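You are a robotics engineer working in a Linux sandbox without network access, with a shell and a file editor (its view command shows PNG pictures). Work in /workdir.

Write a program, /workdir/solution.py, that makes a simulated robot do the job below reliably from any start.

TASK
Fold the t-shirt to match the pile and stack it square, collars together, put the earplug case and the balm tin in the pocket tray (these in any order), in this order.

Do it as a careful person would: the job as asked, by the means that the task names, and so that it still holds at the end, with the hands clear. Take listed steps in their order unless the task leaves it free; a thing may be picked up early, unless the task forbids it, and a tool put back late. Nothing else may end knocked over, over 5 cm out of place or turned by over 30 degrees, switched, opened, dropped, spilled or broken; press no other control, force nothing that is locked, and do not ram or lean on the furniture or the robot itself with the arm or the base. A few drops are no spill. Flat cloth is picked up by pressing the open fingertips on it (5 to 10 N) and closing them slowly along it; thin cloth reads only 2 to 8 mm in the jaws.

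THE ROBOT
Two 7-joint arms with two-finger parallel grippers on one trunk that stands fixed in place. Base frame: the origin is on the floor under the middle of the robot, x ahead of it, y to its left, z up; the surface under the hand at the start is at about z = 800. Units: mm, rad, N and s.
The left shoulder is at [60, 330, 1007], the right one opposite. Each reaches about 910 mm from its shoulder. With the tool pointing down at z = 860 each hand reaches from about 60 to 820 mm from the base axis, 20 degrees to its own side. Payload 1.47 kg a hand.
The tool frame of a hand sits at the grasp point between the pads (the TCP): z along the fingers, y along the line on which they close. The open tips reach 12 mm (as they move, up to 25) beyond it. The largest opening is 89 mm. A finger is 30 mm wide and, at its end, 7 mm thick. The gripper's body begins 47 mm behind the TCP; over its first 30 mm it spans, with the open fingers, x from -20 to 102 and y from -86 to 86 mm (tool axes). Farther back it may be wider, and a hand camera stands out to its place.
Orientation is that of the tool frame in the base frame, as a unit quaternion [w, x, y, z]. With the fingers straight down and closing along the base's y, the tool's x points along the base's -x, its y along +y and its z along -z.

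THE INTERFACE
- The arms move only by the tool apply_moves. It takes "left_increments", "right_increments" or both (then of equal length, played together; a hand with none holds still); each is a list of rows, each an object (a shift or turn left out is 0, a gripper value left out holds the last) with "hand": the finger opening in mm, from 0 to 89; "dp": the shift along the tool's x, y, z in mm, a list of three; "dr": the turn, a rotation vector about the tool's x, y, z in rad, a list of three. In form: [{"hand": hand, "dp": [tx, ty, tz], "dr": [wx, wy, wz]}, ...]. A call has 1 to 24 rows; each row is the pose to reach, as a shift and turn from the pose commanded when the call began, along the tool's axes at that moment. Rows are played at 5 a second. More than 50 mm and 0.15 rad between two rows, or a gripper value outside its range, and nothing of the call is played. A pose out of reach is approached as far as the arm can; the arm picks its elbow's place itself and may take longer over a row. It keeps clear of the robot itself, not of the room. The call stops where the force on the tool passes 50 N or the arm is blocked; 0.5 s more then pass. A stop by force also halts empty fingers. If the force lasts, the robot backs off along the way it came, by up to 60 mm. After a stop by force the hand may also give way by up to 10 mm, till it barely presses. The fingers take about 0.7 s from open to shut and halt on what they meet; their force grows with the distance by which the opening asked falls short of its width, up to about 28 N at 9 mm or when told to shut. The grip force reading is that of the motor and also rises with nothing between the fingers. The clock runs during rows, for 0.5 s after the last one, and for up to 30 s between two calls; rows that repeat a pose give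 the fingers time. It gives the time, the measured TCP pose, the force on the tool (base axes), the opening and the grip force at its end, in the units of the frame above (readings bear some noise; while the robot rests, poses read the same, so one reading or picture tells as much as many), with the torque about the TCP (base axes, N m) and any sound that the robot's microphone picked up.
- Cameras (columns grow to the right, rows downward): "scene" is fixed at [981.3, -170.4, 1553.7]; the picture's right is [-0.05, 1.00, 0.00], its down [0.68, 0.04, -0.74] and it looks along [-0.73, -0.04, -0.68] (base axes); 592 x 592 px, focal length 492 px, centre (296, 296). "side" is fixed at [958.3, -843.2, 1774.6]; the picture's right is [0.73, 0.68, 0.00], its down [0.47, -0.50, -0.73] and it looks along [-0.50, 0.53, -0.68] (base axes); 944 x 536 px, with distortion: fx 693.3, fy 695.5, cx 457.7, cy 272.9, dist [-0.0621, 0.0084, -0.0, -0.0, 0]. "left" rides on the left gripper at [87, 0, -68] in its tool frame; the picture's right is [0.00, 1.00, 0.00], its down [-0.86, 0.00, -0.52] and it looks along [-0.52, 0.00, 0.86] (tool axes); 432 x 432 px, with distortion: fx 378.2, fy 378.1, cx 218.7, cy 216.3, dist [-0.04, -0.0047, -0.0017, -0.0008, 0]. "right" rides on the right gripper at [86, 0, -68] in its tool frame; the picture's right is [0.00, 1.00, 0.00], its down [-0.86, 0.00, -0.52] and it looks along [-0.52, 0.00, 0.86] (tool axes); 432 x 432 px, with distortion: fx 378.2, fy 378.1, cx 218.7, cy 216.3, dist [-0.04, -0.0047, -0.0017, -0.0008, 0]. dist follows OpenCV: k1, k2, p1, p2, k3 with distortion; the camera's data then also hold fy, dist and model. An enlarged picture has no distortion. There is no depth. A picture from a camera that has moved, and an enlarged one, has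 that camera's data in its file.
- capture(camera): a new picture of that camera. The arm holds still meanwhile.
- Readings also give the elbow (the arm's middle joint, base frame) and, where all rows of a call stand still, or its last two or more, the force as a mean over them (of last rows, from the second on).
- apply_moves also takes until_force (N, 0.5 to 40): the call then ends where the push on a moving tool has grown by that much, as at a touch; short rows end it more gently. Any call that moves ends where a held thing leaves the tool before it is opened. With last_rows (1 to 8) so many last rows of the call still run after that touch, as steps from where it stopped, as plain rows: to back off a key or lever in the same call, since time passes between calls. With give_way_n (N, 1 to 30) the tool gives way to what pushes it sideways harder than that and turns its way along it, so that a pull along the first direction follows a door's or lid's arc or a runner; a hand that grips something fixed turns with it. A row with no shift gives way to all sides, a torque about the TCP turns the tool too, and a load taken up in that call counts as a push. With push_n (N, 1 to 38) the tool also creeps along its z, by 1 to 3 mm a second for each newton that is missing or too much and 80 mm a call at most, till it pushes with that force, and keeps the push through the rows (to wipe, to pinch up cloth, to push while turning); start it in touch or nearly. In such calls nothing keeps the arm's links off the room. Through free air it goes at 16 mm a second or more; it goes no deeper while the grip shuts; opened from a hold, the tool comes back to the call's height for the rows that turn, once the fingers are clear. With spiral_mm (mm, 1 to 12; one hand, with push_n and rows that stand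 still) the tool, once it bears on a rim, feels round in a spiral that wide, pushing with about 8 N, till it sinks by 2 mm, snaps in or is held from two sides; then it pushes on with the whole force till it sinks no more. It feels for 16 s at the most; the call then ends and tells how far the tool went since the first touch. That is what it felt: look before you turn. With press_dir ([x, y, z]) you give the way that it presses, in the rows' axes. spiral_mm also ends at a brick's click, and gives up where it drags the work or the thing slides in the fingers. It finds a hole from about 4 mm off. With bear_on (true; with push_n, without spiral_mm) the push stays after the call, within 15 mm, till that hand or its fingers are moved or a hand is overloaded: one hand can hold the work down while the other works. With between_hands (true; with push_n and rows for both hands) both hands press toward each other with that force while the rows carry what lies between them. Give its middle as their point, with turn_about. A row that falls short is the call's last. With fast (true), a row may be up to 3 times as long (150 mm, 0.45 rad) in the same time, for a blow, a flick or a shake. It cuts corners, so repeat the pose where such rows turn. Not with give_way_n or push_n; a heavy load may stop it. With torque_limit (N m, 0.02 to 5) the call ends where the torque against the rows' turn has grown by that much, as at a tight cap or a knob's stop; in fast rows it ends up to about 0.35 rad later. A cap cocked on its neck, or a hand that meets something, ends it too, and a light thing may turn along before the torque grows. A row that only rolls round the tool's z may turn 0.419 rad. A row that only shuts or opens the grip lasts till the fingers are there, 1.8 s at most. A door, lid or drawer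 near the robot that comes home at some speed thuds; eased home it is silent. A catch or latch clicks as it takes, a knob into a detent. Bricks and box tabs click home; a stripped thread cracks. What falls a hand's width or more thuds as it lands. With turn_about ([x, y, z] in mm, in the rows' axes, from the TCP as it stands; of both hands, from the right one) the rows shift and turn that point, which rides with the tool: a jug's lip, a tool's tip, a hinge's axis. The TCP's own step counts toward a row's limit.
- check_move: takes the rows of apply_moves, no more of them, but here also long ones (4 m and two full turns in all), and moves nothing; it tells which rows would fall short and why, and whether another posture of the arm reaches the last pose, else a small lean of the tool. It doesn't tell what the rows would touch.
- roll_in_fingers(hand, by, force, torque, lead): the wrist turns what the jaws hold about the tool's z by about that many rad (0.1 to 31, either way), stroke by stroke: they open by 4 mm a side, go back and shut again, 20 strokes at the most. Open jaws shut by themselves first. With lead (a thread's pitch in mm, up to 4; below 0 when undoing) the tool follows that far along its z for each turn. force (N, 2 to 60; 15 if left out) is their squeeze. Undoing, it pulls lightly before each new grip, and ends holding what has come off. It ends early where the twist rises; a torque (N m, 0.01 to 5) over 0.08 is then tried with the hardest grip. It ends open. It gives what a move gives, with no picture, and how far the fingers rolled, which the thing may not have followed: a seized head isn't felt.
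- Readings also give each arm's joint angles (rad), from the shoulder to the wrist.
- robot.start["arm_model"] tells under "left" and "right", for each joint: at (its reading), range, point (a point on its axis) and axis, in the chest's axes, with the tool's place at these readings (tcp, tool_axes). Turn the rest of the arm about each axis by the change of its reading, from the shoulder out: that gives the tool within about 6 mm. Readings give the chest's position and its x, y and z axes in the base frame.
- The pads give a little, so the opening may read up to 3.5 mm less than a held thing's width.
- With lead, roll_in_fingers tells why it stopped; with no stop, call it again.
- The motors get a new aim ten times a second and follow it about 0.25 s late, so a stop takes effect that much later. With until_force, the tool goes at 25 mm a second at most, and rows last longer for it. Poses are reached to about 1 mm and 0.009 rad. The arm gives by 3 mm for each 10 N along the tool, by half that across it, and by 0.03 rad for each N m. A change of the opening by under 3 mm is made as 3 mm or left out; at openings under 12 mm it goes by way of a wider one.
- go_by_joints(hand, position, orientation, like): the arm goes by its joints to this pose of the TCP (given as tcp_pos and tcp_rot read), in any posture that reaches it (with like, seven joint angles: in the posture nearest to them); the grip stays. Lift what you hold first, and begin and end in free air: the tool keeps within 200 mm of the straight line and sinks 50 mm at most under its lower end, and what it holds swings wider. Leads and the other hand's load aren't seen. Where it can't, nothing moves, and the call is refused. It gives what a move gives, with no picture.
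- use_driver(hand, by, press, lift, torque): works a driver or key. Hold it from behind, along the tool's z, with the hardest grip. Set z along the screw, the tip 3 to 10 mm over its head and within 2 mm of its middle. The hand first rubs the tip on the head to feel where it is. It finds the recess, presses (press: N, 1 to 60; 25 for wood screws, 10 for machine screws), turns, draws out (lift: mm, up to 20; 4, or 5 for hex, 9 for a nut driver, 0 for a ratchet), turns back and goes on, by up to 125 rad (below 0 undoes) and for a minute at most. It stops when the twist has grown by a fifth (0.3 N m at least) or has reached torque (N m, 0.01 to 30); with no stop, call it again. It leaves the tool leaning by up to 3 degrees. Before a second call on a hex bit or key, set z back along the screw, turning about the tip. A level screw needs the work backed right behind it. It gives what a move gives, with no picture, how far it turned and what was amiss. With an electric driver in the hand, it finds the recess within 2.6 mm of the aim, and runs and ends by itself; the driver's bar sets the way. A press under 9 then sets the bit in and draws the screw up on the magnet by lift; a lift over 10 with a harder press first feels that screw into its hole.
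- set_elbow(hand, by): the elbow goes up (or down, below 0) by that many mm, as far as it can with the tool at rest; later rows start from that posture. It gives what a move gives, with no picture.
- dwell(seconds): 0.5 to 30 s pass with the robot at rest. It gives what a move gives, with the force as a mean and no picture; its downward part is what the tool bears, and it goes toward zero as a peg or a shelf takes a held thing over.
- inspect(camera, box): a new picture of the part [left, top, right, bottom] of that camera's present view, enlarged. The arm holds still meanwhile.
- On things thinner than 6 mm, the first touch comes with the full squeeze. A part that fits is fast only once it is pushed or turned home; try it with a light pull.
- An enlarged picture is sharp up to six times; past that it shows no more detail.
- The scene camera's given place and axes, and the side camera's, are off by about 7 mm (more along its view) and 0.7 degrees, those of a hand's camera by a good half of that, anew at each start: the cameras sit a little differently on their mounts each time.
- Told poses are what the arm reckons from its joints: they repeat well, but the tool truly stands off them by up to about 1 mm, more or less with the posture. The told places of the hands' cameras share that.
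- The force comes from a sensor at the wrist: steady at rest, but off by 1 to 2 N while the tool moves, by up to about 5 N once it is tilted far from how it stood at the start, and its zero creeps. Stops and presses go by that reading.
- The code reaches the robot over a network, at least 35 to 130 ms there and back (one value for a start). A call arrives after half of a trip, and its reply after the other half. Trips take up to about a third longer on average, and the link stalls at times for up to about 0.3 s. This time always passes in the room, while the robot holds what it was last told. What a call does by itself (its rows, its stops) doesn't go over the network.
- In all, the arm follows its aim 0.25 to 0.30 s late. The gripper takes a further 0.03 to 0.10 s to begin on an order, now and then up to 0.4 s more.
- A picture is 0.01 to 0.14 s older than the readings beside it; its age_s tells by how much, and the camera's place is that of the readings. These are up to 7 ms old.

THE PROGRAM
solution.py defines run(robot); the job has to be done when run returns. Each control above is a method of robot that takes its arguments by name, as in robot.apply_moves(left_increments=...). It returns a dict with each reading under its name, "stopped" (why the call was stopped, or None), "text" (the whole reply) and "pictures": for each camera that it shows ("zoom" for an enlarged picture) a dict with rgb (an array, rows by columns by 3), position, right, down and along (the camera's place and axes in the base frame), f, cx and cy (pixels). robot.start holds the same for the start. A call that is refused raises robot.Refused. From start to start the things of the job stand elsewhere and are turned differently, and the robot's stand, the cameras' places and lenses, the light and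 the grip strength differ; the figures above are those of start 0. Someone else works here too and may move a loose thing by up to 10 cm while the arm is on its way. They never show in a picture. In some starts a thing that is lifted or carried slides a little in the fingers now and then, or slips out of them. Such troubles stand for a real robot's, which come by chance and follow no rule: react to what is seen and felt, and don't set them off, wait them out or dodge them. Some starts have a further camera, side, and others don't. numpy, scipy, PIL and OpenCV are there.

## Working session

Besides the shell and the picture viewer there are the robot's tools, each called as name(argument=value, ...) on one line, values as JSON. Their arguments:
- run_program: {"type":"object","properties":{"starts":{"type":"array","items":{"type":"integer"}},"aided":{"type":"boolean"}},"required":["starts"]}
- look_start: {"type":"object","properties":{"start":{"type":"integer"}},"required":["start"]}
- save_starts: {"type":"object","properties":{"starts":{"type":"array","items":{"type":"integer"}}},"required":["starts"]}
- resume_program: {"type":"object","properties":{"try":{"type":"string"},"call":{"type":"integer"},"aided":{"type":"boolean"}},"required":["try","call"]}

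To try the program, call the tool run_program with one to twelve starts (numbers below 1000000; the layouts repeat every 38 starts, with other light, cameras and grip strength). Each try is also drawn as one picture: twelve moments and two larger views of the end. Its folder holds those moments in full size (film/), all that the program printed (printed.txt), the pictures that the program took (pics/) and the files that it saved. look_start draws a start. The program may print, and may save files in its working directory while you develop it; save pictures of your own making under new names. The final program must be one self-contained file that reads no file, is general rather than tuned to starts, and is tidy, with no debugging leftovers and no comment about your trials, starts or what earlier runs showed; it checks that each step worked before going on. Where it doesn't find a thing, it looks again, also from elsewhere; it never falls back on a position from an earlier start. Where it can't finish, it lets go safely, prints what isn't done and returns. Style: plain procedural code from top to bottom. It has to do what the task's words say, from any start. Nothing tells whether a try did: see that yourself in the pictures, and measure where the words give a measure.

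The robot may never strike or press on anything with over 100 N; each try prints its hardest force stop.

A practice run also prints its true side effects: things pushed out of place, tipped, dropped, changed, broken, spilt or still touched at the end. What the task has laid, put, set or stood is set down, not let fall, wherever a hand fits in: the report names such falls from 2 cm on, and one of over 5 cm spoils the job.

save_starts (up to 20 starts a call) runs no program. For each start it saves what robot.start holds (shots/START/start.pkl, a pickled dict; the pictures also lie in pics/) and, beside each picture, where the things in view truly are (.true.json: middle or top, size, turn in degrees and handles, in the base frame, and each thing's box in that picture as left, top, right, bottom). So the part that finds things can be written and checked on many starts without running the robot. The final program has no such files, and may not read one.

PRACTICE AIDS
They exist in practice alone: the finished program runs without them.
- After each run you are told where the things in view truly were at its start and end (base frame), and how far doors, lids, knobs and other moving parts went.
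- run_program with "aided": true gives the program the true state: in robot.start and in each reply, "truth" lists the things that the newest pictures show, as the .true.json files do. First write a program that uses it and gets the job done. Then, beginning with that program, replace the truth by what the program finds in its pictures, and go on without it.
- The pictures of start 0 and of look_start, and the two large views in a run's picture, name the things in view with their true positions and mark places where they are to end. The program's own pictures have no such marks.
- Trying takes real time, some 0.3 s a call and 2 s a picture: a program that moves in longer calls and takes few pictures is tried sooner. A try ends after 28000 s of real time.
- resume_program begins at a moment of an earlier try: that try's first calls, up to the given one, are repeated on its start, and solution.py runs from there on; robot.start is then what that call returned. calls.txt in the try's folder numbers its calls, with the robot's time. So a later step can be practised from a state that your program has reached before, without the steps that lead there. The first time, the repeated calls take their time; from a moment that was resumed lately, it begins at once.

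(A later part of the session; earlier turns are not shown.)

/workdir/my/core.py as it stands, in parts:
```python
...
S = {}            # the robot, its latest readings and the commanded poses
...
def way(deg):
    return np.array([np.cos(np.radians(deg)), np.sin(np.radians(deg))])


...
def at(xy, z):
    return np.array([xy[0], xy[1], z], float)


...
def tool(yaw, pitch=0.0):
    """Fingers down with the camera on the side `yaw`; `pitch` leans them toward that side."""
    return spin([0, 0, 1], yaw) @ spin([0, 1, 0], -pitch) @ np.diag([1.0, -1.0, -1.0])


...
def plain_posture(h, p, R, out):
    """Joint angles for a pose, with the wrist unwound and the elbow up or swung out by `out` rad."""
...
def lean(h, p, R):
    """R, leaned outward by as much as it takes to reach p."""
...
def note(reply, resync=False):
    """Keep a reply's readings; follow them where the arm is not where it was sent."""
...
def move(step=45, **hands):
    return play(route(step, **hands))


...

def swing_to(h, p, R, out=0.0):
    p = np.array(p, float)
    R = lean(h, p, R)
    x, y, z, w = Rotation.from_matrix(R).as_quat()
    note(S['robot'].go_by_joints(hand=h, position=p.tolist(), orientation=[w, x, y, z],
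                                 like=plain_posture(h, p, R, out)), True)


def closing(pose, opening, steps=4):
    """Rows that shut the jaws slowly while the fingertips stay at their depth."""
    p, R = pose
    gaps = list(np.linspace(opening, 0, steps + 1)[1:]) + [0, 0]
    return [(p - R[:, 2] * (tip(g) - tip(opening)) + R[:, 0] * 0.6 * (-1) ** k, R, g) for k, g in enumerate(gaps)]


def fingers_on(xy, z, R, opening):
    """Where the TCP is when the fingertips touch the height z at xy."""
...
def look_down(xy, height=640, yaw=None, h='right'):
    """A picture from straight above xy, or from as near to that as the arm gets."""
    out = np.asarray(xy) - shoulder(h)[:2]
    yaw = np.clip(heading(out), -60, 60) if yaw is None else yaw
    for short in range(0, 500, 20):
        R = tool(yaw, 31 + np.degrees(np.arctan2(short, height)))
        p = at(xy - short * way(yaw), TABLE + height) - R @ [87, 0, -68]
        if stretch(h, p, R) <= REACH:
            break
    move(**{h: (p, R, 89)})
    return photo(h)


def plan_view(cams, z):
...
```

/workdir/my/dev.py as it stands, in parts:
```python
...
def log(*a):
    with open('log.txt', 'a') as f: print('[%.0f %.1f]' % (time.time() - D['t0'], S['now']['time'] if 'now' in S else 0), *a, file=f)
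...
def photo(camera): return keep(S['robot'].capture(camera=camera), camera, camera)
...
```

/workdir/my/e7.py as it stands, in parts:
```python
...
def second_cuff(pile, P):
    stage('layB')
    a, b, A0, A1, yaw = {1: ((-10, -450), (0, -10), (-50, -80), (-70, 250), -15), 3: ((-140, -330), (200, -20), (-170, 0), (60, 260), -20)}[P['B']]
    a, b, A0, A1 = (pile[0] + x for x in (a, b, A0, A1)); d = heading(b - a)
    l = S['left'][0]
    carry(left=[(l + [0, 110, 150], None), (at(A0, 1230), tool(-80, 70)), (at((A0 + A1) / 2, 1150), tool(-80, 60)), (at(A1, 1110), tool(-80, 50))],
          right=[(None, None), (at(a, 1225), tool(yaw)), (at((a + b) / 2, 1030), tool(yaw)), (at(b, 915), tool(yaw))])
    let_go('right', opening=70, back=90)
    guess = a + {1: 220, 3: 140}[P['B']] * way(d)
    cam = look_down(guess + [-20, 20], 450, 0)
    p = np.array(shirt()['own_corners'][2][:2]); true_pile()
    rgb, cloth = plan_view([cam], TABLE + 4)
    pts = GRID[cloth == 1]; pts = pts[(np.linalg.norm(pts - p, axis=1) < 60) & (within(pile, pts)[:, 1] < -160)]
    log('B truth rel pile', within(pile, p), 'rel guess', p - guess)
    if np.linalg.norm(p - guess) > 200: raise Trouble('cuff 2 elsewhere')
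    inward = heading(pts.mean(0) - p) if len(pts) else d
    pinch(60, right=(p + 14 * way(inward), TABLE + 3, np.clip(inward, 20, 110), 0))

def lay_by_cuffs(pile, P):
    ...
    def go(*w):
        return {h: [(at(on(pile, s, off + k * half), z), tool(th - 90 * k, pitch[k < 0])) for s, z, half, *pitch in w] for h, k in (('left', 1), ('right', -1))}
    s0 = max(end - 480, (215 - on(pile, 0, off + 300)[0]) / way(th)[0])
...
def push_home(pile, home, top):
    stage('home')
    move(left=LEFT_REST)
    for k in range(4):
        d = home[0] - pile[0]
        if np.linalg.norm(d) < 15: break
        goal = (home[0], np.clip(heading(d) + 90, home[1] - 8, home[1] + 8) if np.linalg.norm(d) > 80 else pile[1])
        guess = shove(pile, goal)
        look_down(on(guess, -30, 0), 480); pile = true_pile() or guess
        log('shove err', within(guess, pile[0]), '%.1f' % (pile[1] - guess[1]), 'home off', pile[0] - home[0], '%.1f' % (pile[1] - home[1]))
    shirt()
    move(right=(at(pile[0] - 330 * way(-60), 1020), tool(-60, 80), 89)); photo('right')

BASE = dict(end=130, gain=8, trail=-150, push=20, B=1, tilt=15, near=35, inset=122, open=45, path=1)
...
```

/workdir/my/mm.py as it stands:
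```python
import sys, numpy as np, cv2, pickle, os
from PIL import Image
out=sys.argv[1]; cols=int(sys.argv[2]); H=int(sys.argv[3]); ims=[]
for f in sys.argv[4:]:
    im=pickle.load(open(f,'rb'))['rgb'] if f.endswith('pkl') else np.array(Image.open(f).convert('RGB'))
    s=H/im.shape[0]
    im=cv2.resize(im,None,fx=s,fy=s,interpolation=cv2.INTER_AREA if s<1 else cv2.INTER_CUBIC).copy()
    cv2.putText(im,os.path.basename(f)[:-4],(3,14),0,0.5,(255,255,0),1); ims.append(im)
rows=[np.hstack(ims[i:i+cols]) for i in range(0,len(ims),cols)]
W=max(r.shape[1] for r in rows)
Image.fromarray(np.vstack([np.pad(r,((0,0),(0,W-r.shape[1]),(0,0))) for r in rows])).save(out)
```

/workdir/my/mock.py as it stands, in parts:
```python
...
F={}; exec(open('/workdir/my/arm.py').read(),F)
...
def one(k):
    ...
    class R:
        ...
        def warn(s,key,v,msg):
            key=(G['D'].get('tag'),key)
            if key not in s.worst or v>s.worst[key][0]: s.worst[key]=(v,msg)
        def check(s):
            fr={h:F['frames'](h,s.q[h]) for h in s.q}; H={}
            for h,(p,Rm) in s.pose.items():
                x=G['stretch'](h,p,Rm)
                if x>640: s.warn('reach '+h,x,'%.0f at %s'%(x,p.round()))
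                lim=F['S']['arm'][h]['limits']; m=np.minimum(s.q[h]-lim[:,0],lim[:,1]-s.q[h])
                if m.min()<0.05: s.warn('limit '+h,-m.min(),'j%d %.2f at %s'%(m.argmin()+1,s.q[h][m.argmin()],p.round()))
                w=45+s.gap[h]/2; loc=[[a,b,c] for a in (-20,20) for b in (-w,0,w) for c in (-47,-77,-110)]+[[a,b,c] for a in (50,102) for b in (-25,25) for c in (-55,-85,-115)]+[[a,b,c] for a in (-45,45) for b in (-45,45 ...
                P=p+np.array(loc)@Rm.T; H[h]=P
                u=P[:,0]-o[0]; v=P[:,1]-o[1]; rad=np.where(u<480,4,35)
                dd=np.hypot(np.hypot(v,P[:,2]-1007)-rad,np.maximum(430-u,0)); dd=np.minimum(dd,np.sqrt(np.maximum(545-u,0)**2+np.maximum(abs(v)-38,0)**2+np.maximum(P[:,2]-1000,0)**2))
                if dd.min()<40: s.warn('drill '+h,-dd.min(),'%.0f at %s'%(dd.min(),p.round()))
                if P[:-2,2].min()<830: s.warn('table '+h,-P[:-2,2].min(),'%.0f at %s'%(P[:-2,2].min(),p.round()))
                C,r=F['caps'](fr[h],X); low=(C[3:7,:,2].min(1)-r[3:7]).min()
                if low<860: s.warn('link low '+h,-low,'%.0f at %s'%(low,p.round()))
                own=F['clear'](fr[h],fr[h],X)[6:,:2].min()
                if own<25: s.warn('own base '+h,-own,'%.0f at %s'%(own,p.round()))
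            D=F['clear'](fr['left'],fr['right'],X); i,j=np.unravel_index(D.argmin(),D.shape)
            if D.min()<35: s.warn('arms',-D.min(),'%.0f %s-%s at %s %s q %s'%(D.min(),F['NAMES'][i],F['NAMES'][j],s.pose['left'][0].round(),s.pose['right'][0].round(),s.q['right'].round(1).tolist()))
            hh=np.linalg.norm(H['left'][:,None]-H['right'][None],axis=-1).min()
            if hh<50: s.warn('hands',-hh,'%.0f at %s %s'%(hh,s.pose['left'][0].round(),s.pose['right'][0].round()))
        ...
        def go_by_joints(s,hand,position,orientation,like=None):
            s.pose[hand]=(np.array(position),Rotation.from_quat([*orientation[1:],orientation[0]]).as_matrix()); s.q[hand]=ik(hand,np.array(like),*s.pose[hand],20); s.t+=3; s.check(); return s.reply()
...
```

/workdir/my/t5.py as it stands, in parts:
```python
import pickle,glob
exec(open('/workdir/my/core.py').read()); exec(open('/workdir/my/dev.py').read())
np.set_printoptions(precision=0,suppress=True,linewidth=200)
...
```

```bash
cd /workdir; python3 - <<'EOF'
s=open('my/core.py').read()
a=s.index('def swing_to'); b=s.index('def closing')
s=s[:a]+'''def swing_to(h, p, R, out=0.0):
    """Go to a pose by the joints, into a known posture."""
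    p = np.array(p, float)
    R = lean(h, p, R)
    x, y, z, w = Rotation.from_matrix(R).as_quat()
    for _ in range(2):
        try:
            return note(S['robot'].go_by_joints(hand=h, position=p.tolist(), orientation=[w, x, y, z],
                                                like=plain_posture(h, p, R, out)), True)
        except S['robot'].Refused as e:
            log('refused', e)
            move(**{h: (p, None)})
    return move(**{h: (p, R)})


'''+s[b:]
s=s.replace('''    move(**{h: (p, R, 89)})
    return photo(h)''','''    move(**{h: (p, R, 89)})
    if np.abs(np.array(S['now'][h + '_joint angles']) - plain_posture(h, p, R, 0)).max() > 0.7:
        swing_to(h, p, R)
    return photo(h)''')
open('my/core.py','w').write(s)
s=open('my/e7.py').read()
s=s.replace("""    move(right=(at(pile[0] - 330 * way(-60), 1020), tool(-60, 80), 89)); photo('right')
""","""    move(right=(at(pile[0] + [0, 250], 1020), tool(-80, 50), 89)); photo('right')
""")
s=s.replace("{1: ((-10, -450), (0, -10), (-50, -80), (-70, 250), -15)","{1: ((-10, -370), (0, -10), (-50, 0), (-70, 250), -15)").replace("guess = a + {1: 220, 3: 140}","guess = a + {1: 110, 3: 140}")
s=s.replace("tool(th - 90 * k, pitch[k < 0])","tool(th + (-90 if k > 0 else 75), pitch[k < 0])")
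open('my/e7.py','w').write(s)
s=open('my/mock.py').read()
s=s.replace("                lim=F['S']","                er=np.linalg.norm(fr[h]['T']-p)\n                if er>9: s.warn('err '+h,er,'%.0f at %s'%(er,p.round()))\n                lim=F['S']")
open('my/mock.py','w').write(s)
EOF
cat my/core.py my/dev.py my/e7.py > solution.py; (python3 my/mock.py solution.py 84 86 78 77 81 > /tmp/a.txt 2>&1 &  python3 my/mock.py solution.py 82 76 85 87 103 > /tmp/b.txt 2>&1; wait); cat /tmp/a.txt /tmp/b.txt
```

```text
84 (837, -190) t=218 home [ 263. -665.] 7.0 goal [ 178. -176.] -3 margin -3  
86 (737, -190) t=217 home [ 257. -701.] 3.2 goal [ 210. -176.] 6 margin -8 
   ('lay2', 'arms') 34 j7-elbow at [ 252. -155.  992.] [ 285. -587.  995.] q [-1.4, -0.6, 0.4, 2.5, 0.5, 1.2, 0.2] 
   ('tuckR', 'arms') 20 fore2-sh at [ 324. -490.  878.] [ 586. -476.  884.] q [-0.9, 0.4, 0.7, 1.8, -0.3, 1.0, -1.7] 
   ('home', 'err right') 28 at [ 459. -855. 1177.] 
   ('home', 'limit right') j1 -3.05 at [ 471. -812. 1108.]  
78 (687, -40) t=210 home [ 247. -664.] 0.5 goal [ 254. -288.] 15 margin 1 
   ('lay2', 'arms') 19 j7-upper at [ 206. -162.  957.] [ 317. -578.  960.] q [-1.4, -0.5, 0.4, 2.5, 0.5, 1.1, 0.1] 
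   ('tuckL', 'err left') 10 at [ 282. -233.  963.] 
   ('tuckR', 'arms') 34 fore2-sh at [ 347. -473.  879.] [ 596. -418.  884.] q [-0.8, 0.4, 0.7, 1.9, -0.3, 1.0, -1.8] 
   ('home', 'err right') 47 at [ 470. -567. 1005.]  
77 (737, -90) t=214 home [ 265. -682.] -7.2 goal [ 234. -208.] 15 margin 21  
81 (787, 10) t=210 home [ 248. -699.] 11.5 goal [ 230. -280.] 15 margin 25 
   ('spread', 'err right') 17 at [ 487. -621. 1270.] 
   ('tuckL', 'arms') 31 hand-fore2 at [ 415. -387. 1104.] [ 664. -332. 1109.] q [-0.3, 0.6, 0.6, 0.9, -0.3, 1.7, -1.7]  
82 (737, -140) t=214 home [ 276. -667.] -7.9 goal [ 222. -196.] 9 margin 4  
76 (737, -40) t=211 home [ 266. -661.] 5.1 goal [ 234. -256.] 15 margin 21  
85 (837, -40) t=211 home [ 228. -686.] -1.0 goal [ 230. -208.] 15 margin 24 
   ('place', 'err left') 14 at [ 511. -141. 1122.] 
   ('tuckL', 'arms') 29 hand-fore2 at [ 458. -366. 1104.] [ 714. -310. 1109.] q [-0.3, 0.6, 0.5, 0.9, -0.3, 1.5, -1.7]  
87 (787, -190) t=215 home [ 255. -671.] -9.2 goal [ 186. -180.] 0 margin -2 
   ('tuckL', 'err left') 23 at [ 376. -128. 1029.] 
   ('tuckR', 'err left') 18 at [ 385. -143. 1042.]  
103 (687, 10) t=214 home [ 242. -699.] -8.9 goal [ 254. -300.] 15 margin 1 
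   ('lay2', 'err left') 12 at [ 215. -129.  923.] 
   ('lay2', 'arms') 29 j7-elbow at [ 216. -114.  992.] [ 317. -540.  995.] q [-1.3, -0.7, 0.4, 2.5, 0.5, 1.2, 0.2] 
   ('tuckL', 'arms') 34 fore2-elbow at [ 346. -405. 1104.] [ 588. -352. 1109.] q [-0.6, 0.2, 0.7, 1.4, -0.2, 1.6, -1.8] 
   ('home', 'err right') 15 at [ 483. -530.  970.]  
```

run_program(starts=[84,86,78,77,81,82,76,85,87,103], aided=true)

```text
start 84: the program ran to its end; ended at 58 s after 27 calls; force stops 0; side effects: crew tee is still touched; picture: runs/014_start84/film.png
truly, at the start (base frame, mm): blue crew t-shirt middle [562.0, -657.0, 845.0], its own corners (two of the hem, then the upper outer ends) [[456.0, -671.0, 808.0], [573.0, -649.0, 801.0], [463.0, -728.0, 801.0], [486.0, -602.0, 801.0]], the middle of its top edge [691.0, -681.0, 803.0], 12% lying open; earplug case middle [593.0, -25.0, 810.0], turned -117.0 degrees; pocket tray top [479.0, -67.0, 804.0], turned -96.0 degrees; balm tin middle [596.0, -161.0, 810.0], turned -68.0 degrees
truly, at the end (base frame, mm): blue crew t-shirt middle [453.0, -543.0, 1131.0], its own corners (two of the hem, then the upper outer ends) [[420.0, -493.0, 1037.0], [359.0, -556.0, 1009.0], [495.0, -610.0, 933.0], [434.0, -480.0, 945.0]], the middle of its top edge [548.0, -590.0, 998.0], 9% lying open; earplug case middle [593.0, -25.0, 810.0], turned -117.0 degrees; pocket tray top [479.0, -67.0, 804.0], turned -96.0 degrees; balm tin middle [596.0, -161.0, 810.0], turned -68.0 degrees; pocket tray middle [479.0, -67.0, 812.0], turned -96.0 degrees; drill driver chuck middle [837.0, -190.0, 1007.0], turned to -0.0 degrees (shut 0.0, open 360.0)
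truly, parts that move: drill driver chuck turns from 0 (shut) to 360 (open) degrees: -0 at the start, -0 to -0 on the way, -0 at the end; drill driver battery release button slides from 0 (shut) to 4 (open) mm: -0 at the start, -0 to -0 on the way, -0 at the end

start 86: the program ran to its end; ended at 58 s after 27 calls; force stops 0; side effects: crew tee is still touched; picture: runs/014_start86/film.png
truly, at the start (base frame, mm): blue crew t-shirt middle [468.0, -648.0, 845.0], its own corners (two of the hem, then the upper outer ends) [[360.0, -654.0, 808.0], [479.0, -641.0, 801.0], [363.0, -711.0, 801.0], [396.0, -587.0, 801.0]], the middle of its top edge [594.0, -682.0, 803.0], 12% lying open; earplug case middle [504.0, -73.0, 810.0], turned -107.0 degrees; pocket tray top [373.0, -54.0, 804.0], turned -78.0 degrees; balm tin middle [506.0, -150.0, 810.0], turned -83.0 degrees; pocket tray middle [373.0, -54.0, 812.0], turned -78.0 degrees
truly, at the end (base frame, mm): blue crew t-shirt middle [453.0, -542.0, 1132.0], its own corners (two of the hem, then the upper outer ends) [[428.0, -503.0, 1037.0], [354.0, -571.0, 1006.0], [472.0, -604.0, 941.0], [428.0, -488.0, 944.0]], the middle of its top edge [545.0, -589.0, 1006.0], 9% lying open; earplug case middle [504.0, -73.0, 810.0], turned -107.0 degrees; pocket tray top [373.0, -54.0, 804.0], turned -78.0 degrees; balm tin middle [506.0, -150.0, 810.0], turned -83.0 degrees; drill driver chuck middle [737.0, -190.0, 1007.0], turned to -0.0 degrees (shut 0.0, open 360.0); pocket tray middle [373.0, -54.0, 812.0], turned -78.0 degrees
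truly, parts that move: drill driver chuck turns from 0 (shut) to 360 (open) degrees: -0 at the start, -0 to -0 on the way, -0 at the end; glue gun switch turns from -8 (shut) to 8 (open) degrees: -8 at the start, -8 to -8 on the way, -8 at the end; glue gun trigger slides from 0 (shut) to 12 (open) mm: -0 at the start, -0 to -0 on the way, -0 at the end; fluted dowel slides from 0 (shut) to 25 (open) mm: 0 at the start, 0 to 0 on the way, 0 at the end; arbor press ram slides from 0 (shut) to 40 (open) mm: -0 at the start, -0 to -0 on the way, -0 at the end; drill driver battery release button slides from 0 (shut) to 4 (open) mm: -0 at the start, -0 to -0 on the way, -0 at the end; drill driver trigger slides from 0 (shut) to 8 (open) mm: -0 at the start, -0 to -0 on the way, -0 at the end; drill driver direction switch slides from 0 (shut) to 8 (open) mm: 0 at the start, 0 to 0 on the way, 0 at the end

start 78: the program ran to its end; ended at 52 s after 27 calls; force stops 0; side effects: crew tee is still touched; picture: runs/014_start78/film.png
truly, at the start (base frame, mm): blue crew t-shirt middle [347.0, -491.0, 845.0], its own corners (two of the hem, then the upper outer ends) [[240.0, -500.0, 808.0], [359.0, -485.0, 801.0], [244.0, -556.0, 802.0], [275.0, -432.0, 801.0]], the middle of its top edge [475.0, -524.0, 803.0], 11% lying open; earplug case middle [455.0, 133.0, 810.0], turned -73.0 degrees; pocket tray top [316.0, 116.0, 804.0], turned -84.0 degrees; balm tin middle [427.0, 25.0, 810.0], turned -95.0 degrees; pocket tray middle [316.0, 116.0, 812.0], turned -84.0 degrees; drill driver chuck middle [687.0, -40.0, 1007.0], turned to -0.0 degrees (shut 0.0, open 360.0)
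truly, at the end (base frame, mm): blue crew t-shirt middle [455.0, -547.0, 1122.0], its own corners (two of the hem, then the upper outer ends) [[424.0, -519.0, 1030.0], [362.0, -574.0, 996.0], [472.0, -602.0, 928.0], [431.0, -488.0, 934.0]], the middle of its top edge [518.0, -628.0, 997.0], 9% lying open; earplug case middle [455.0, 133.0, 810.0], turned -73.0 degrees; pocket tray top [316.0, 116.0, 804.0], turned -84.0 degrees; balm tin middle [427.0, 25.0, 810.0], turned -95.0 degrees; drill driver chuck middle [687.0, -40.0, 1007.0], turned to -0.0 degrees (shut 0.0, open 360.0)
truly, parts that move: drill driver chuck turns from 0 (shut) to 360 (open) degrees: -0 at the start, -0 to -0 on the way, -0 at the end; glue gun switch turns from -8 (shut) to 8 (open) degrees: -8 at the start, -8 to -8 on the way, -8 at the end; glue gun trigger slides from 0 (shut) to 12 (open) mm: -0 at the start, -0 to -0 on the way, -0 at the end; arbor press ram slides from 0 (shut) to 40 (open) mm: -0 at the start, -0 to -0 on the way, -0 at the end; fluted dowel slides from 0 (shut) to 25 (open) mm: 0 at the start, 0 to 0 on the way, 0 at the end; drill driver battery release button slides from 0 (shut) to 4 (open) mm: -0 at the start, -0 to -0 on the way, -0 at the end; drill driver trigger slides from 0 (shut) to 8 (open) mm: -0 at the start, -0 to -0 on the way, -0 at the end; drill driver direction switch slides from 0 (shut) to 8 (open) mm: 0 at the start, 0 to 0 on the way, 0 at the end

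start 77: the program ran to its end; ended at 54 s after 26 calls; force stops 0; side effects: crew tee is still touched; picture: runs/014_start77/film.png
truly, at the start (base frame, mm): blue crew t-shirt middle [462.0, -534.0, 845.0], its own corners (two of the hem, then the upper outer ends) [[354.0, -541.0, 808.0], [473.0, -527.0, 801.0], [358.0, -598.0, 801.0], [390.0, -473.0, 801.0]], the middle of its top edge [589.0, -567.0, 803.0], 12% lying open; earplug case middle [458.0, 48.0, 810.0], turned -88.0 degrees; pocket tray top [370.0, 14.0, 804.0], turned -88.0 degrees; balm tin middle [483.0, -41.0, 810.0], turned -97.0 degrees; pocket tray middle [370.0, 14.0, 812.0], turned -88.0 degrees; drill driver chuck middle [737.0, -90.0, 1007.0], turned to -0.0 degrees (shut 0.0, open 360.0)
truly, at the end (base frame, mm): blue crew t-shirt middle [455.0, -545.0, 1124.0], its own corners (two of the hem, then the upper outer ends) [[410.0, -530.0, 1023.0], [346.0, -573.0, 995.0], [472.0, -608.0, 935.0], [438.0, -478.0, 935.0]], the middle of its top edge [537.0, -616.0, 1003.0], 9% lying open; earplug case middle [458.0, 48.0, 810.0], turned -88.0 degrees; pocket tray top [370.0, 14.0, 804.0], turned -88.0 degrees; balm tin middle [483.0, -41.0, 810.0], turned -97.0 degrees; drill driver chuck middle [737.0, -90.0, 1007.0], turned to -0.0 degrees (shut 0.0, open 360.0); pocket tray middle [370.0, 14.0, 812.0], turned -88.0 degrees
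truly, parts that move: drill driver chuck turns from 0 (shut) to 360 (open) degrees: -0 at the start, -0 to -0 on the way, -0 at the end; glue gun switch turns from -8 (shut) to 8 (open) degrees: -8 at the start, -8 to -8 on the way, -8 at the end; glue gun trigger slides from 0 (shut) to 12 (open) mm: -0 at the start, -0 to -0 on the way, -0 at the end; arbor press ram slides from 0 (shut) to 40 (open) mm: -0 at the start, -0 to -0 on the way, -0 at the end; fluted dowel slides from 0 (shut) to 25 (open) mm: 0 at the start, 0 to 0 on the way, 0 at the end; drill driver battery release button slides from 0 (shut) to 4 (open) mm: -0 at the start, -0 to -0 on the way, -0 at the end; drill driver trigger slides from 0 (shut) to 8 (open) mm: -0 at the start, -0 to -0 on the way, -0 at the end; drill driver direction switch slides from 0 (shut) to 8 (open) mm: 0 at the start, 0 to 0 on the way, 0 at the end

start 81: the program ran to its end; ended at 54 s after 26 calls; force stops 0; side effects: crew tee is still touched; picture: runs/014_start81/film.png
truly, at the start (base frame, mm): blue crew t-shirt middle [501.0, -472.0, 845.0], its own corners (two of the hem, then the upper outer ends) [[395.0, -491.0, 808.0], [512.0, -464.0, 801.0], [405.0, -546.0, 801.0], [423.0, -420.0, 801.0]], the middle of its top edge [631.0, -491.0, 803.0], 12% lying open; earplug case middle [525.0, 161.0, 810.0], turned -68.0 degrees; pocket tray top [398.0, 164.0, 804.0], turned -106.0 degrees; balm tin middle [526.0, 74.0, 810.0], turned -64.0 degrees; pocket tray middle [398.0, 164.0, 812.0], turned -106.0 degrees; drill driver chuck middle [787.0, 10.0, 1007.0], turned to -0.0 degrees (shut 0.0, open 360.0)
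truly, at the end (base frame, mm): blue crew t-shirt middle [448.0, -545.0, 1116.0], its own corners (two of the hem, then the upper outer ends) [[386.0, -512.0, 1038.0], [351.0, -578.0, 997.0], [511.0, -593.0, 918.0], [406.0, -488.0, 931.0]], the middle of its top edge [545.0, -560.0, 984.0], 9% lying open; earplug case middle [525.0, 161.0, 810.0], turned -68.0 degrees; pocket tray top [398.0, 164.0, 804.0], turned -106.0 degrees; balm tin middle [526.0, 74.0, 810.0], turned -64.0 degrees; drill driver chuck middle [787.0, 10.0, 1007.0], turned to -0.0 degrees (shut 0.0, open 360.0)
truly, parts that move: drill driver chuck turns from 0 (shut) to 360 (open) degrees: -0 at the start, -0 to -0 on the way, -0 at the end; drill driver battery release button slides from 0 (shut) to 4 (open) mm: -0 at the start, -0 to -0 on the way, -0 at the end; drill driver trigger slides from 0 (shut) to 8 (open) mm: -0 at the start, -0 to -0 on the way, -0 at the end; drill driver direction switch slides from 0 (shut) to 8 (open) mm: 0 at the start, 0 to 0 on the way, 0 at the end

start 82: the program ran to its end; ended at 53 s after 26 calls; force stops 0; side effects: crew tee is still touched; picture: runs/014_start82/film.png
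truly, at the start (base frame, mm): blue crew t-shirt middle [449.0, -580.0, 845.0], its own corners (two of the hem, then the upper outer ends) [[341.0, -582.0, 808.0], [461.0, -574.0, 801.0], [342.0, -639.0, 801.0], [380.0, -516.0, 801.0]], the middle of its top edge [574.0, -620.0, 803.0], 12% lying open; earplug case middle [480.0, 40.0, 810.0], turned -64.0 degrees; pocket tray top [368.0, -1.0, 804.0], turned -76.0 degrees; balm tin middle [511.0, -108.0, 810.0], turned -71.0 degrees; pocket tray middle [368.0, -1.0, 812.0], turned -76.0 degrees
truly, at the end (base frame, mm): blue crew t-shirt middle [453.0, -545.0, 1126.0], its own corners (two of the hem, then the upper outer ends) [[408.0, -517.0, 1032.0], [354.0, -569.0, 1005.0], [488.0, -610.0, 934.0], [427.0, -490.0, 934.0]], the middle of its top edge [529.0, -603.0, 999.0], 9% lying open; earplug case middle [480.0, 40.0, 810.0], turned -64.0 degrees; pocket tray top [368.0, -1.0, 804.0], turned -76.0 degrees; balm tin middle [511.0, -108.0, 810.0], turned -71.0 degrees; drill driver chuck middle [737.0, -140.0, 1007.0], turned to -0.0 degrees (shut 0.0, open 360.0); pocket tray middle [368.0, -1.0, 812.0], turned -76.0 degrees
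truly, parts that move: drill driver chuck turns from 0 (shut) to 360 (open) degrees: -0 at the start, -0 to -0 on the way, -0 at the end; drill driver battery release button slides from 0 (shut) to 4 (open) mm: -0 at the start, -0 to -0 on the way, -0 at the end; drill driver trigger slides from 0 (shut) to 8 (open) mm: -0 at the start, -0 to -0 on the way, -0 at the end; drill driver direction switch slides from 0 (shut) to 8 (open) mm: 0 at the start, 0 to 0 on the way, 0 at the end

start 76: the program ran to its end; ended at 53 s after 26 calls; force stops 0; side effects: crew tee is still touched; picture: runs/014_start76/film.png
truly, at the start (base frame, mm): blue crew t-shirt middle [480.0, -499.0, 845.0], its own corners (two of the hem, then the upper outer ends) [[373.0, -510.0, 808.0], [492.0, -492.0, 801.0], [379.0, -567.0, 801.0], [406.0, -442.0, 801.0]], the middle of its top edge [609.0, -528.0, 803.0], 11% lying open; earplug case middle [461.0, 128.0, 810.0], turned -61.0 degrees; pocket tray top [355.0, 95.0, 804.0], turned -97.0 degrees; balm tin middle [456.0, 17.0, 810.0], turned -90.0 degrees; pocket tray middle [355.0, 95.0, 812.0], turned -97.0 degrees; drill driver chuck middle [737.0, -40.0, 1007.0], turned to -0.0 degrees (shut 0.0, open 360.0)
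truly, at the end (base frame, mm): blue crew t-shirt middle [448.0, -547.0, 1119.0], its own corners (two of the hem, then the upper outer ends) [[402.0, -522.0, 1027.0], [362.0, -585.0, 1006.0], [496.0, -590.0, 915.0], [419.0, -506.0, 929.0]], the middle of its top edge [547.0, -600.0, 990.0], 9% lying open; earplug case middle [461.0, 128.0, 810.0], turned -61.0 degrees; pocket tray top [355.0, 95.0, 804.0], turned -97.0 degrees; balm tin middle [456.0, 17.0, 810.0], turned -90.0 degrees; drill driver chuck middle [737.0, -40.0, 1007.0], turned to -0.0 degrees (shut 0.0, open 360.0)
truly, parts that move: drill driver chuck turns from 0 (shut) to 360 (open) degrees: -0 at the start, -0 to -0 on the way, -0 at the end; glue gun switch turns from -8 (shut) to 8 (open) degrees: -8 at the start, -8 to -8 on the way, -8 at the end; glue gun trigger slides from 0 (shut) to 12 (open) mm: -0 at the start, -0 to -0 on the way, -0 at the end; arbor press ram slides from 0 (shut) to 40 (open) mm: -0 at the start, -0 to -0 on the way, -0 at the end; fluted dowel slides from 0 (shut) to 25 (open) mm: 0 at the start, 0 to 0 on the way, 0 at the end; drill driver battery release button slides from 0 (shut) to 4 (open) mm: -0 at the start, -0 to -0 on the way, -0 at the end; drill driver trigger slides from 0 (shut) to 8 (open) mm: -0 at the start, -0 to -0 on the way, -0 at the end; drill driver direction switch slides from 0 (shut) to 8 (open) mm: 0 at the start, 0 to 0 on the way, 0 at the end

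start 85: the program ran to its end; ended at 53 s after 26 calls; force stops 0; side effects: crew tee is still touched; picture: runs/014_start85/film.png
truly, at the start (base frame, mm): blue crew t-shirt middle [536.0, -487.0, 845.0], its own corners (two of the hem, then the upper outer ends) [[428.0, -493.0, 808.0], [547.0, -480.0, 801.0], [431.0, -549.0, 801.0], [464.0, -426.0, 801.0]], the middle of its top edge [662.0, -521.0, 803.0], 11% lying open; earplug case middle [560.0, 103.0, 810.0], turned -61.0 degrees; pocket tray top [441.0, 76.0, 804.0], turned -98.0 degrees; balm tin middle [579.0, -6.0, 810.0], turned -65.0 degrees
truly, at the end (base frame, mm): blue crew t-shirt middle [449.0, -547.0, 1119.0], its own corners (two of the hem, then the upper outer ends) [[412.0, -506.0, 1030.0], [356.0, -564.0, 999.0], [492.0, -606.0, 923.0], [437.0, -485.0, 933.0]], the middle of its top edge [538.0, -565.0, 985.0], 9% lying open; earplug case middle [560.0, 103.0, 810.0], turned -61.0 degrees; pocket tray top [441.0, 76.0, 804.0], turned -98.0 degrees; balm tin middle [579.0, -6.0, 810.0], turned -65.0 degrees; drill driver chuck middle [837.0, -40.0, 1007.0], turned to -0.0 degrees (shut 0.0, open 360.0); pocket tray middle [441.0, 76.0, 812.0], turned -98.0 degrees
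truly, parts that move: drill driver battery release button slides from 0 (shut) to 4 (open) mm: -0 at the start, -0 to -0 on the way, -0 at the end; drill driver chuck turns from 0 (shut) to 360 (open) degrees: -0 at the start, -0 to -0 on the way, -0 at the end; drill driver trigger slides from 0 (shut) to 8 (open) mm: -0 at the start, -0 to -0 on the way, -0 at the end; drill driver direction switch slides from 0 (shut) to 8 (open) mm: 0 at the start, 0 to 0 on the way, 0 at the end

start 87: the program ran to its end; ended at 58 s after 27 calls; force stops 0; side effects: crew tee is still touched; picture: runs/014_start87/film.png
truly, at the start (base frame, mm): blue crew t-shirt middle [458.0, -665.0, 845.0], its own corners (two of the hem, then the upper outer ends) [[350.0, -676.0, 808.0], [469.0, -658.0, 801.0], [356.0, -733.0, 801.0], [383.0, -608.0, 801.0]], the middle of its top edge [586.0, -694.0, 803.0], 11% lying open; earplug case middle [520.0, -17.0, 810.0], turned -114.0 degrees; pocket tray top [388.0, -47.0, 804.0], turned -86.0 degrees; balm tin middle [544.0, -158.0, 810.0], turned -115.0 degrees; pocket tray middle [388.0, -47.0, 812.0], turned -86.0 degrees; drill driver chuck middle [787.0, -190.0, 1007.0], turned to -0.0 degrees (shut 0.0, open 360.0)
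truly, at the end (base frame, mm): blue crew t-shirt middle [458.0, -542.0, 1136.0], its own corners (two of the hem, then the upper outer ends) [[445.0, -481.0, 1056.0], [368.0, -535.0, 996.0], [477.0, -602.0, 920.0], [475.0, -476.0, 981.0]], the middle of its top edge [532.0, -568.0, 1010.0], 9% lying open; earplug case middle [520.0, -17.0, 810.0], turned -114.0 degrees; pocket tray top [388.0, -47.0, 804.0], turned -86.0 degrees; balm tin middle [544.0, -158.0, 810.0], turned -115.0 degrees; drill driver chuck middle [787.0, -190.0, 1007.0], turned to -0.0 degrees (shut 0.0, open 360.0); pocket tray middle [388.0, -47.0, 812.0], turned -86.0 degrees
truly, parts that move: drill driver chuck turns from 0 (shut) to 360 (open) degrees: -0 at the start, -0 to -0 on the way, -0 at the end; glue gun trigger slides from 0 (shut) to 12 (open) mm: -0 at the start, -0 to -0 on the way, -0 at the end; glue gun switch turns from -8 (shut) to 8 (open) degrees: -8 at the start, -8 to -8 on the way, -8 at the end

start 103: the program ran to its end; ended at 50 s after 26 calls; force stops 0; side effects: crew tee is still touched; picture: runs/014_start103/film.png
truly, at the start (base frame, mm): blue crew t-shirt middle [343.0, -437.0, 845.0], its own corners (two of the hem, then the upper outer ends) [[236.0, -446.0, 808.0], [355.0, -430.0, 801.0], [241.0, -503.0, 801.0], [271.0, -378.0, 801.0]], the middle of its top edge [471.0, -468.0, 803.0], 11% lying open; earplug case middle [448.0, 159.0, 810.0], turned -70.0 degrees; pocket tray top [309.0, 125.0, 804.0], turned -76.0 degrees; balm tin middle [451.0, 77.0, 810.0], turned -78.0 degrees; drill driver chuck middle [687.0, 10.0, 1007.0], turned to -0.0 degrees (shut 0.0, open 360.0); pocket tray middle [309.0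, 125.0, 812.0], turned -76.0 degrees
truly, at the end (base frame, mm): blue crew t-shirt middle [452.0, -545.0, 1127.0], its own corners (two of the hem, then the upper outer ends) [[395.0, -502.0, 1031.0], [345.0, -565.0, 1003.0], [473.0, -615.0, 935.0], [444.0, -478.0, 941.0]], the middle of its top edge [525.0, -605.0, 999.0], 10% lying open; earplug case middle [448.0, 159.0, 810.0], turned -70.0 degrees; pocket tray top [309.0, 125.0, 804.0], turned -76.0 degrees; balm tin middle [451.0, 77.0, 810.0], turned -78.0 degrees; drill driver chuck middle [687.0, 10.0, 1007.0], turned to -0.0 degrees (shut 0.0, open 360.0)
truly, parts that move: drill driver chuck turns from 0 (shut) to 360 (open) degrees: -0 at the start, -0 to -0 on the way, -0 at the end; arbor press ram slides from 0 (shut) to 40 (open) mm: -0 at the start, -0 to -0 on the way, -0 at the end; glue gun switch turns from -8 (shut) to 8 (open) degrees: -8 at the start, -8 to -8 on the way, -8 at the end; glue gun trigger slides from 0 (shut) to 12 (open) mm: -0 at the start, -0 to -0 on the way, -0 at the end; fluted dowel slides from 0 (shut) to 25 (open) mm: 0 at the start, 0 to 0 on the way, 0 at the end; drill driver battery release button slides from 0 (shut) to 4 (open) mm: -0 at the start, -0 to -0 on the way, -0 at the end
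```

```bash
cd /workdir; cut -c1-250 runs/014_start84/log.txt; for r in runs/014_*; do echo $r; grep -h "home\|pile off\|heap err\|sink\|Error" $r/log.txt | cut -c1-150; done
```

```text
[0 0.0] 84 {'end': 130, 'gain': 8, 'trail': -150, 'push': 20, 'B': 1, 'tilt': 15, 'near': 35, 'inset': 122, 'open': 45, 'path': 1}
[0 0.0] ===== survey
[6 5.2]     l[ 341.  100. 1256.] F[ 0. -1.  1.] g88.8 r[ 405. -466. 1088.] F[-0.  0. -0.] g88.8 
[24 16.4]     l[ 400.  330. 1150.] F[-1.  1.  2.] g88.8 r[ 534. -762. 1295.] F[ 0. -0. -0.] g88.8 
[25 16.4] SLABS []
[25 16.4] pile vision (array([ 579., -910.]), np.float64(2.4676301807450276)) truth None
[27 18.2]     l[ 400.  330. 1150.] F[-1.  1.  2.] g88.8 r[ 513. -882. 1176.] F[-0. -1. -1.] g88.8 
[29 18.2] SLABS [(array([ 224., -729.]), -1.0), (array([ 218., -723.]), 2.0)]
[29 18.2] pile vision err [ 2. -1.] 0.3
[30 18.2] home [ 220. -724.] 2.3 goal [ 178. -176.] -3 margin -3
[30 18.2] ===== heap
[35 22.6]     l[ 400.  330. 1150.] F[-1.  1.  2.] g88.8 r[ 503. -666. 1147.] F[ 0. -0. -0.] g88.8 
[36 22.6] heap err [ 1. -2.] 32776
[40 25.3]     l[ 400.  330. 1150.] F[-1.  1.  2.] g88.8 r[ 564. -659. 1010.] F[ 0. -0.  0.] g59.9 
[96 27.8]     l[ 400.  330. 1150.] F[-1.  1.  2.] g88.8 r[ 564. -659.  893.] F[-0.  0.  1.] g7.6 
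[96 27.8] ===== fetch
[252 34.0]     l[ 400.  330. 1150.] F[-1.  1.  2.] g88.8 r[ 389. -970. 1182.] F[ 0.  0. -2.] g7.3 
[351 36.4]     l[ 400.  330. 1150.] F[-1.  1.  2.] g88.8 r[ 531. -883.  891.] F[-1. -0.  2.] g7.3 
[432 38.7]     l[ 400.  331. 1150.] F[-1.  1.  2.] g88.8 r[ 532. -883.  874.] F[-3.  3. 18.] g7.3 
[432 38.7] sink -14
[626 44.2]     l[ 400.  330. 1150.] F[-1.  1.  2.] g88.8 r[ 496. -385.  835.] F[ 1. -4. 15.] g7.3 
[652 45.4]     l[ 400.  330. 1150.] F[-1.  1.  2.] g88.8 r[ 488. -322.  847.] F[ 0. -1.  0.] g7.3 
[742 49.8]     l[ 400.  330. 1150.] F[-1.  1.  2.] g88.8 r[ 432. -542. 1348.] F[ 0. -0. -2.] g7.3 
[742 49.8] ===== place
[803 53.5]     l[ 466. -307. 1114.] F[-0. -0.  1.] g88.8 r[ 432. -541. 1349.] F[ 0. -0. -2.] g7.3 
[859 57.8] SLABS []
[859 57.8] pile vision None truth None
[859 57.8] TROUBLE pile not seen
runs/014_start103
[29 15.6] home [ 234. -675.] 7.2 goal [ 254. -300.] 15 margin 1
[37 18.9] heap err [2. 1.] 32284
[398 33.7] sink -9
runs/014_start76
[29 15.7] home [ 256. -694.] 7.0 goal [ 234. -256.] 15 margin 21
[37 19.0] heap err [-2.  4.] 32100
[421 34.4] sink -9
runs/014_start77
[31 16.1] home [ 263. -697.] 7.4 goal [ 234. -208.] 15 margin 21
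[39 19.7] heap err [2. 0.] 33076
[445 35.3] sink -8
runs/014_start78
[27 15.2] home [ 249. -669.] 7.5 goal [ 254. -288.] 15 margin 1
[39 20.3] heap err [ 1. -1.] 29508
[409 34.6] sink -7
runs/014_start81
[31 15.8] home [ 219. -726.] 1.0 goal [ 230. -280.] 15 margin 25
[37 19.3] heap err [-2.  3.] 32508
[435 34.6] sink -14
runs/014_start82
[28 16.6] home [ 247. -688.] 8.1 goal [ 222. -196.] 9 margin 4
[33 20.2] heap err [-1. -3.] 33316
[429 35.2] sink -9
runs/014_start84
[30 18.2] home [ 220. -724.] 2.3 goal [ 178. -176.] -3 margin -3
[36 22.6] heap err [ 1. -2.] 32776
[432 38.7] sink -14
runs/014_start85
[27 16.4] home [ 246. -696.] 0.2 goal [ 230. -208.] 15 margin 24
[34 19.4] heap err [-3.  2.] 32916
[433 34.3] sink -14
runs/014_start86
[33 17.7] home [ 245. -718.] 3.7 goal [ 210. -176.] 6 margin -8
[42 22.3] heap err [-3. -3.] 32016
[446 38.4] sink -12
runs/014_start87
[30 18.4] home [ 251. -698.] 14.7 goal [ 186. -180.] 0 margin -2
[36 22.8] heap err [-9. -3.] 32080
[438 38.5] sink -10
```

```bash
cd /workdir; python3 my/mm.py my/m1.png 4 380 runs/014_start{84,76,81,82}/*fetch_scene.pkl; for r in runs/014_*; do echo $r; grep -h -A2 "sink" $r/log.txt | cut -c50-150;  grep -h -B1 "sink" $r/log.txt | head -1| cut -c50-150; done
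```

```text
runs/014_start103

] g88.8 r[ 516. -236.  834.] F[-1. -5. 18.] g6.9 
] g88.8 r[ 432. -543. 1338.] F[-0.  0. -2.] g6.9 
] g88.8 r[ 502. -629.  877.] F[-3.  3. 19.] g6.9 
runs/014_start76

] g88.7 r[ 546. -242.  833.] F[-1. -6. 18.] g7.2 
] g88.7 r[ 433. -541. 1337.] F[-0.  0. -2.] g7.2 
] g88.7 r[ 575. -697.  877.] F[-4.  2. 19.] g7.2 
runs/014_start77

88.8 r[ 544. -245.  833.] F[-0. -6. 18.] g6.4 
88.8 r[ 436. -541. 1339.] F[ 0.  1. -1.] g6.0 
88.8 r[ 580. -751.  878.] F[-2.  2. 19.] g6.0 
runs/014_start78

] g88.7 r[ 511. -275.  833.] F[-0. -5. 19.] g7.5 
] g88.7 r[ 435. -544. 1338.] F[ 0. -0. -1.] g7.5 
] g88.7 r[ 512. -674.  879.] F[-3.  2. 19.] g7.5 
runs/014_start81

] g88.8 r[ 639. -207.  831.] F[-0. -8. 27.] g6.9 
] g88.8 r[ 435. -541. 1332.] F[ 0.  0. -2.] g6.9 
] g88.8 r[ 639. -685.  872.] F[-7.  5. 26.] g6.9 
runs/014_start82

] g88.8 r[ 484. -297.  834.] F[ 0. -4. 14.] g8.1 
] g88.8 r[ 433. -542. 1342.] F[ 0.  0. -2.] g7.6 
] g88.8 r[ 507. -797.  877.] F[-2.  0. 13.] g7.6 
runs/014_start84

] g88.8 r[ 496. -385.  835.] F[ 1. -4. 15.] g7.3 
] g88.8 r[ 488. -322.  847.] F[ 0. -1.  0.] g7.3 
] g88.8 r[ 532. -883.  874.] F[-3.  3. 18.] g7.3 
runs/014_start85

] g88.8 r[ 678. -179.  832.] F[-0. -6. 23.] g7.2 
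] g88.8 r[ 437. -543. 1334.] F[ 0.  0. -2.] g7.2 
] g88.8 r[ 712. -705.  877.] F[-4.  3. 24.] g7.2 
runs/014_start86

] g88.8 r[ 485. -385.  835.] F[-1. -5. 17.] g6.9 
] g88.8 r[ 477. -323.  849.] F[ 0. -0.  0.] g6.4 
] g88.8 r[ 519. -876.  876.] F[-1.  3. 17.] g6.4 
runs/014_start87

] g88.9 r[ 392. -394.  833.] F[ 1. -6. 20.] g7.0 
] g88.9 r[ 376. -330.  850.] F[-0. -1.  0.] g6.6 
] g88.9 r[ 445. -889.  876.] F[-2.  3. 19.] g6.6 
```

View /workdir/my/m1.png

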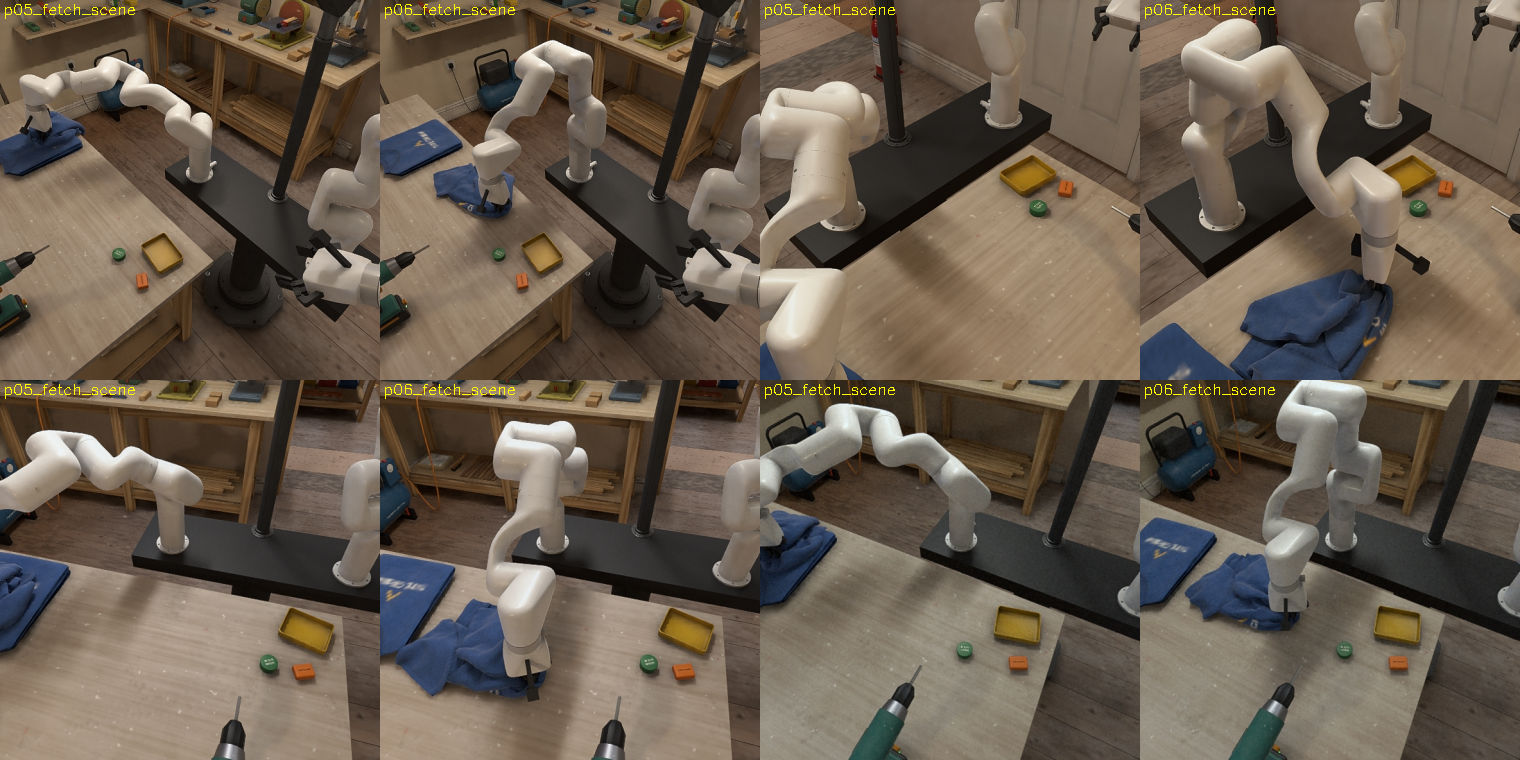

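```bash
cd /workdir; ls runs/014_start84; a=""; for k in 84 86 78 77 81 82 76 85 87 103; do a="$a 014_start$k:*survey_right,*heap_right,*survey_left"; done; python3 my/pv.py my/m1.png 4 0.7 -60,900,-950,280,805 $a
```

```text
calls.txt
film
film.png
log.txt
p01_survey_left.pkl
p02_survey_right.pkl
p03_survey_right.pkl
p04_heap_right.pkl
p05_fetch_scene.pkl
p06_fetch_scene.pkl
p07_place_left.pkl
p08_place_scene.pkl
p09_place_left.pkl
p10_place_right.pkl
pics
printed.txt
solution.py
```

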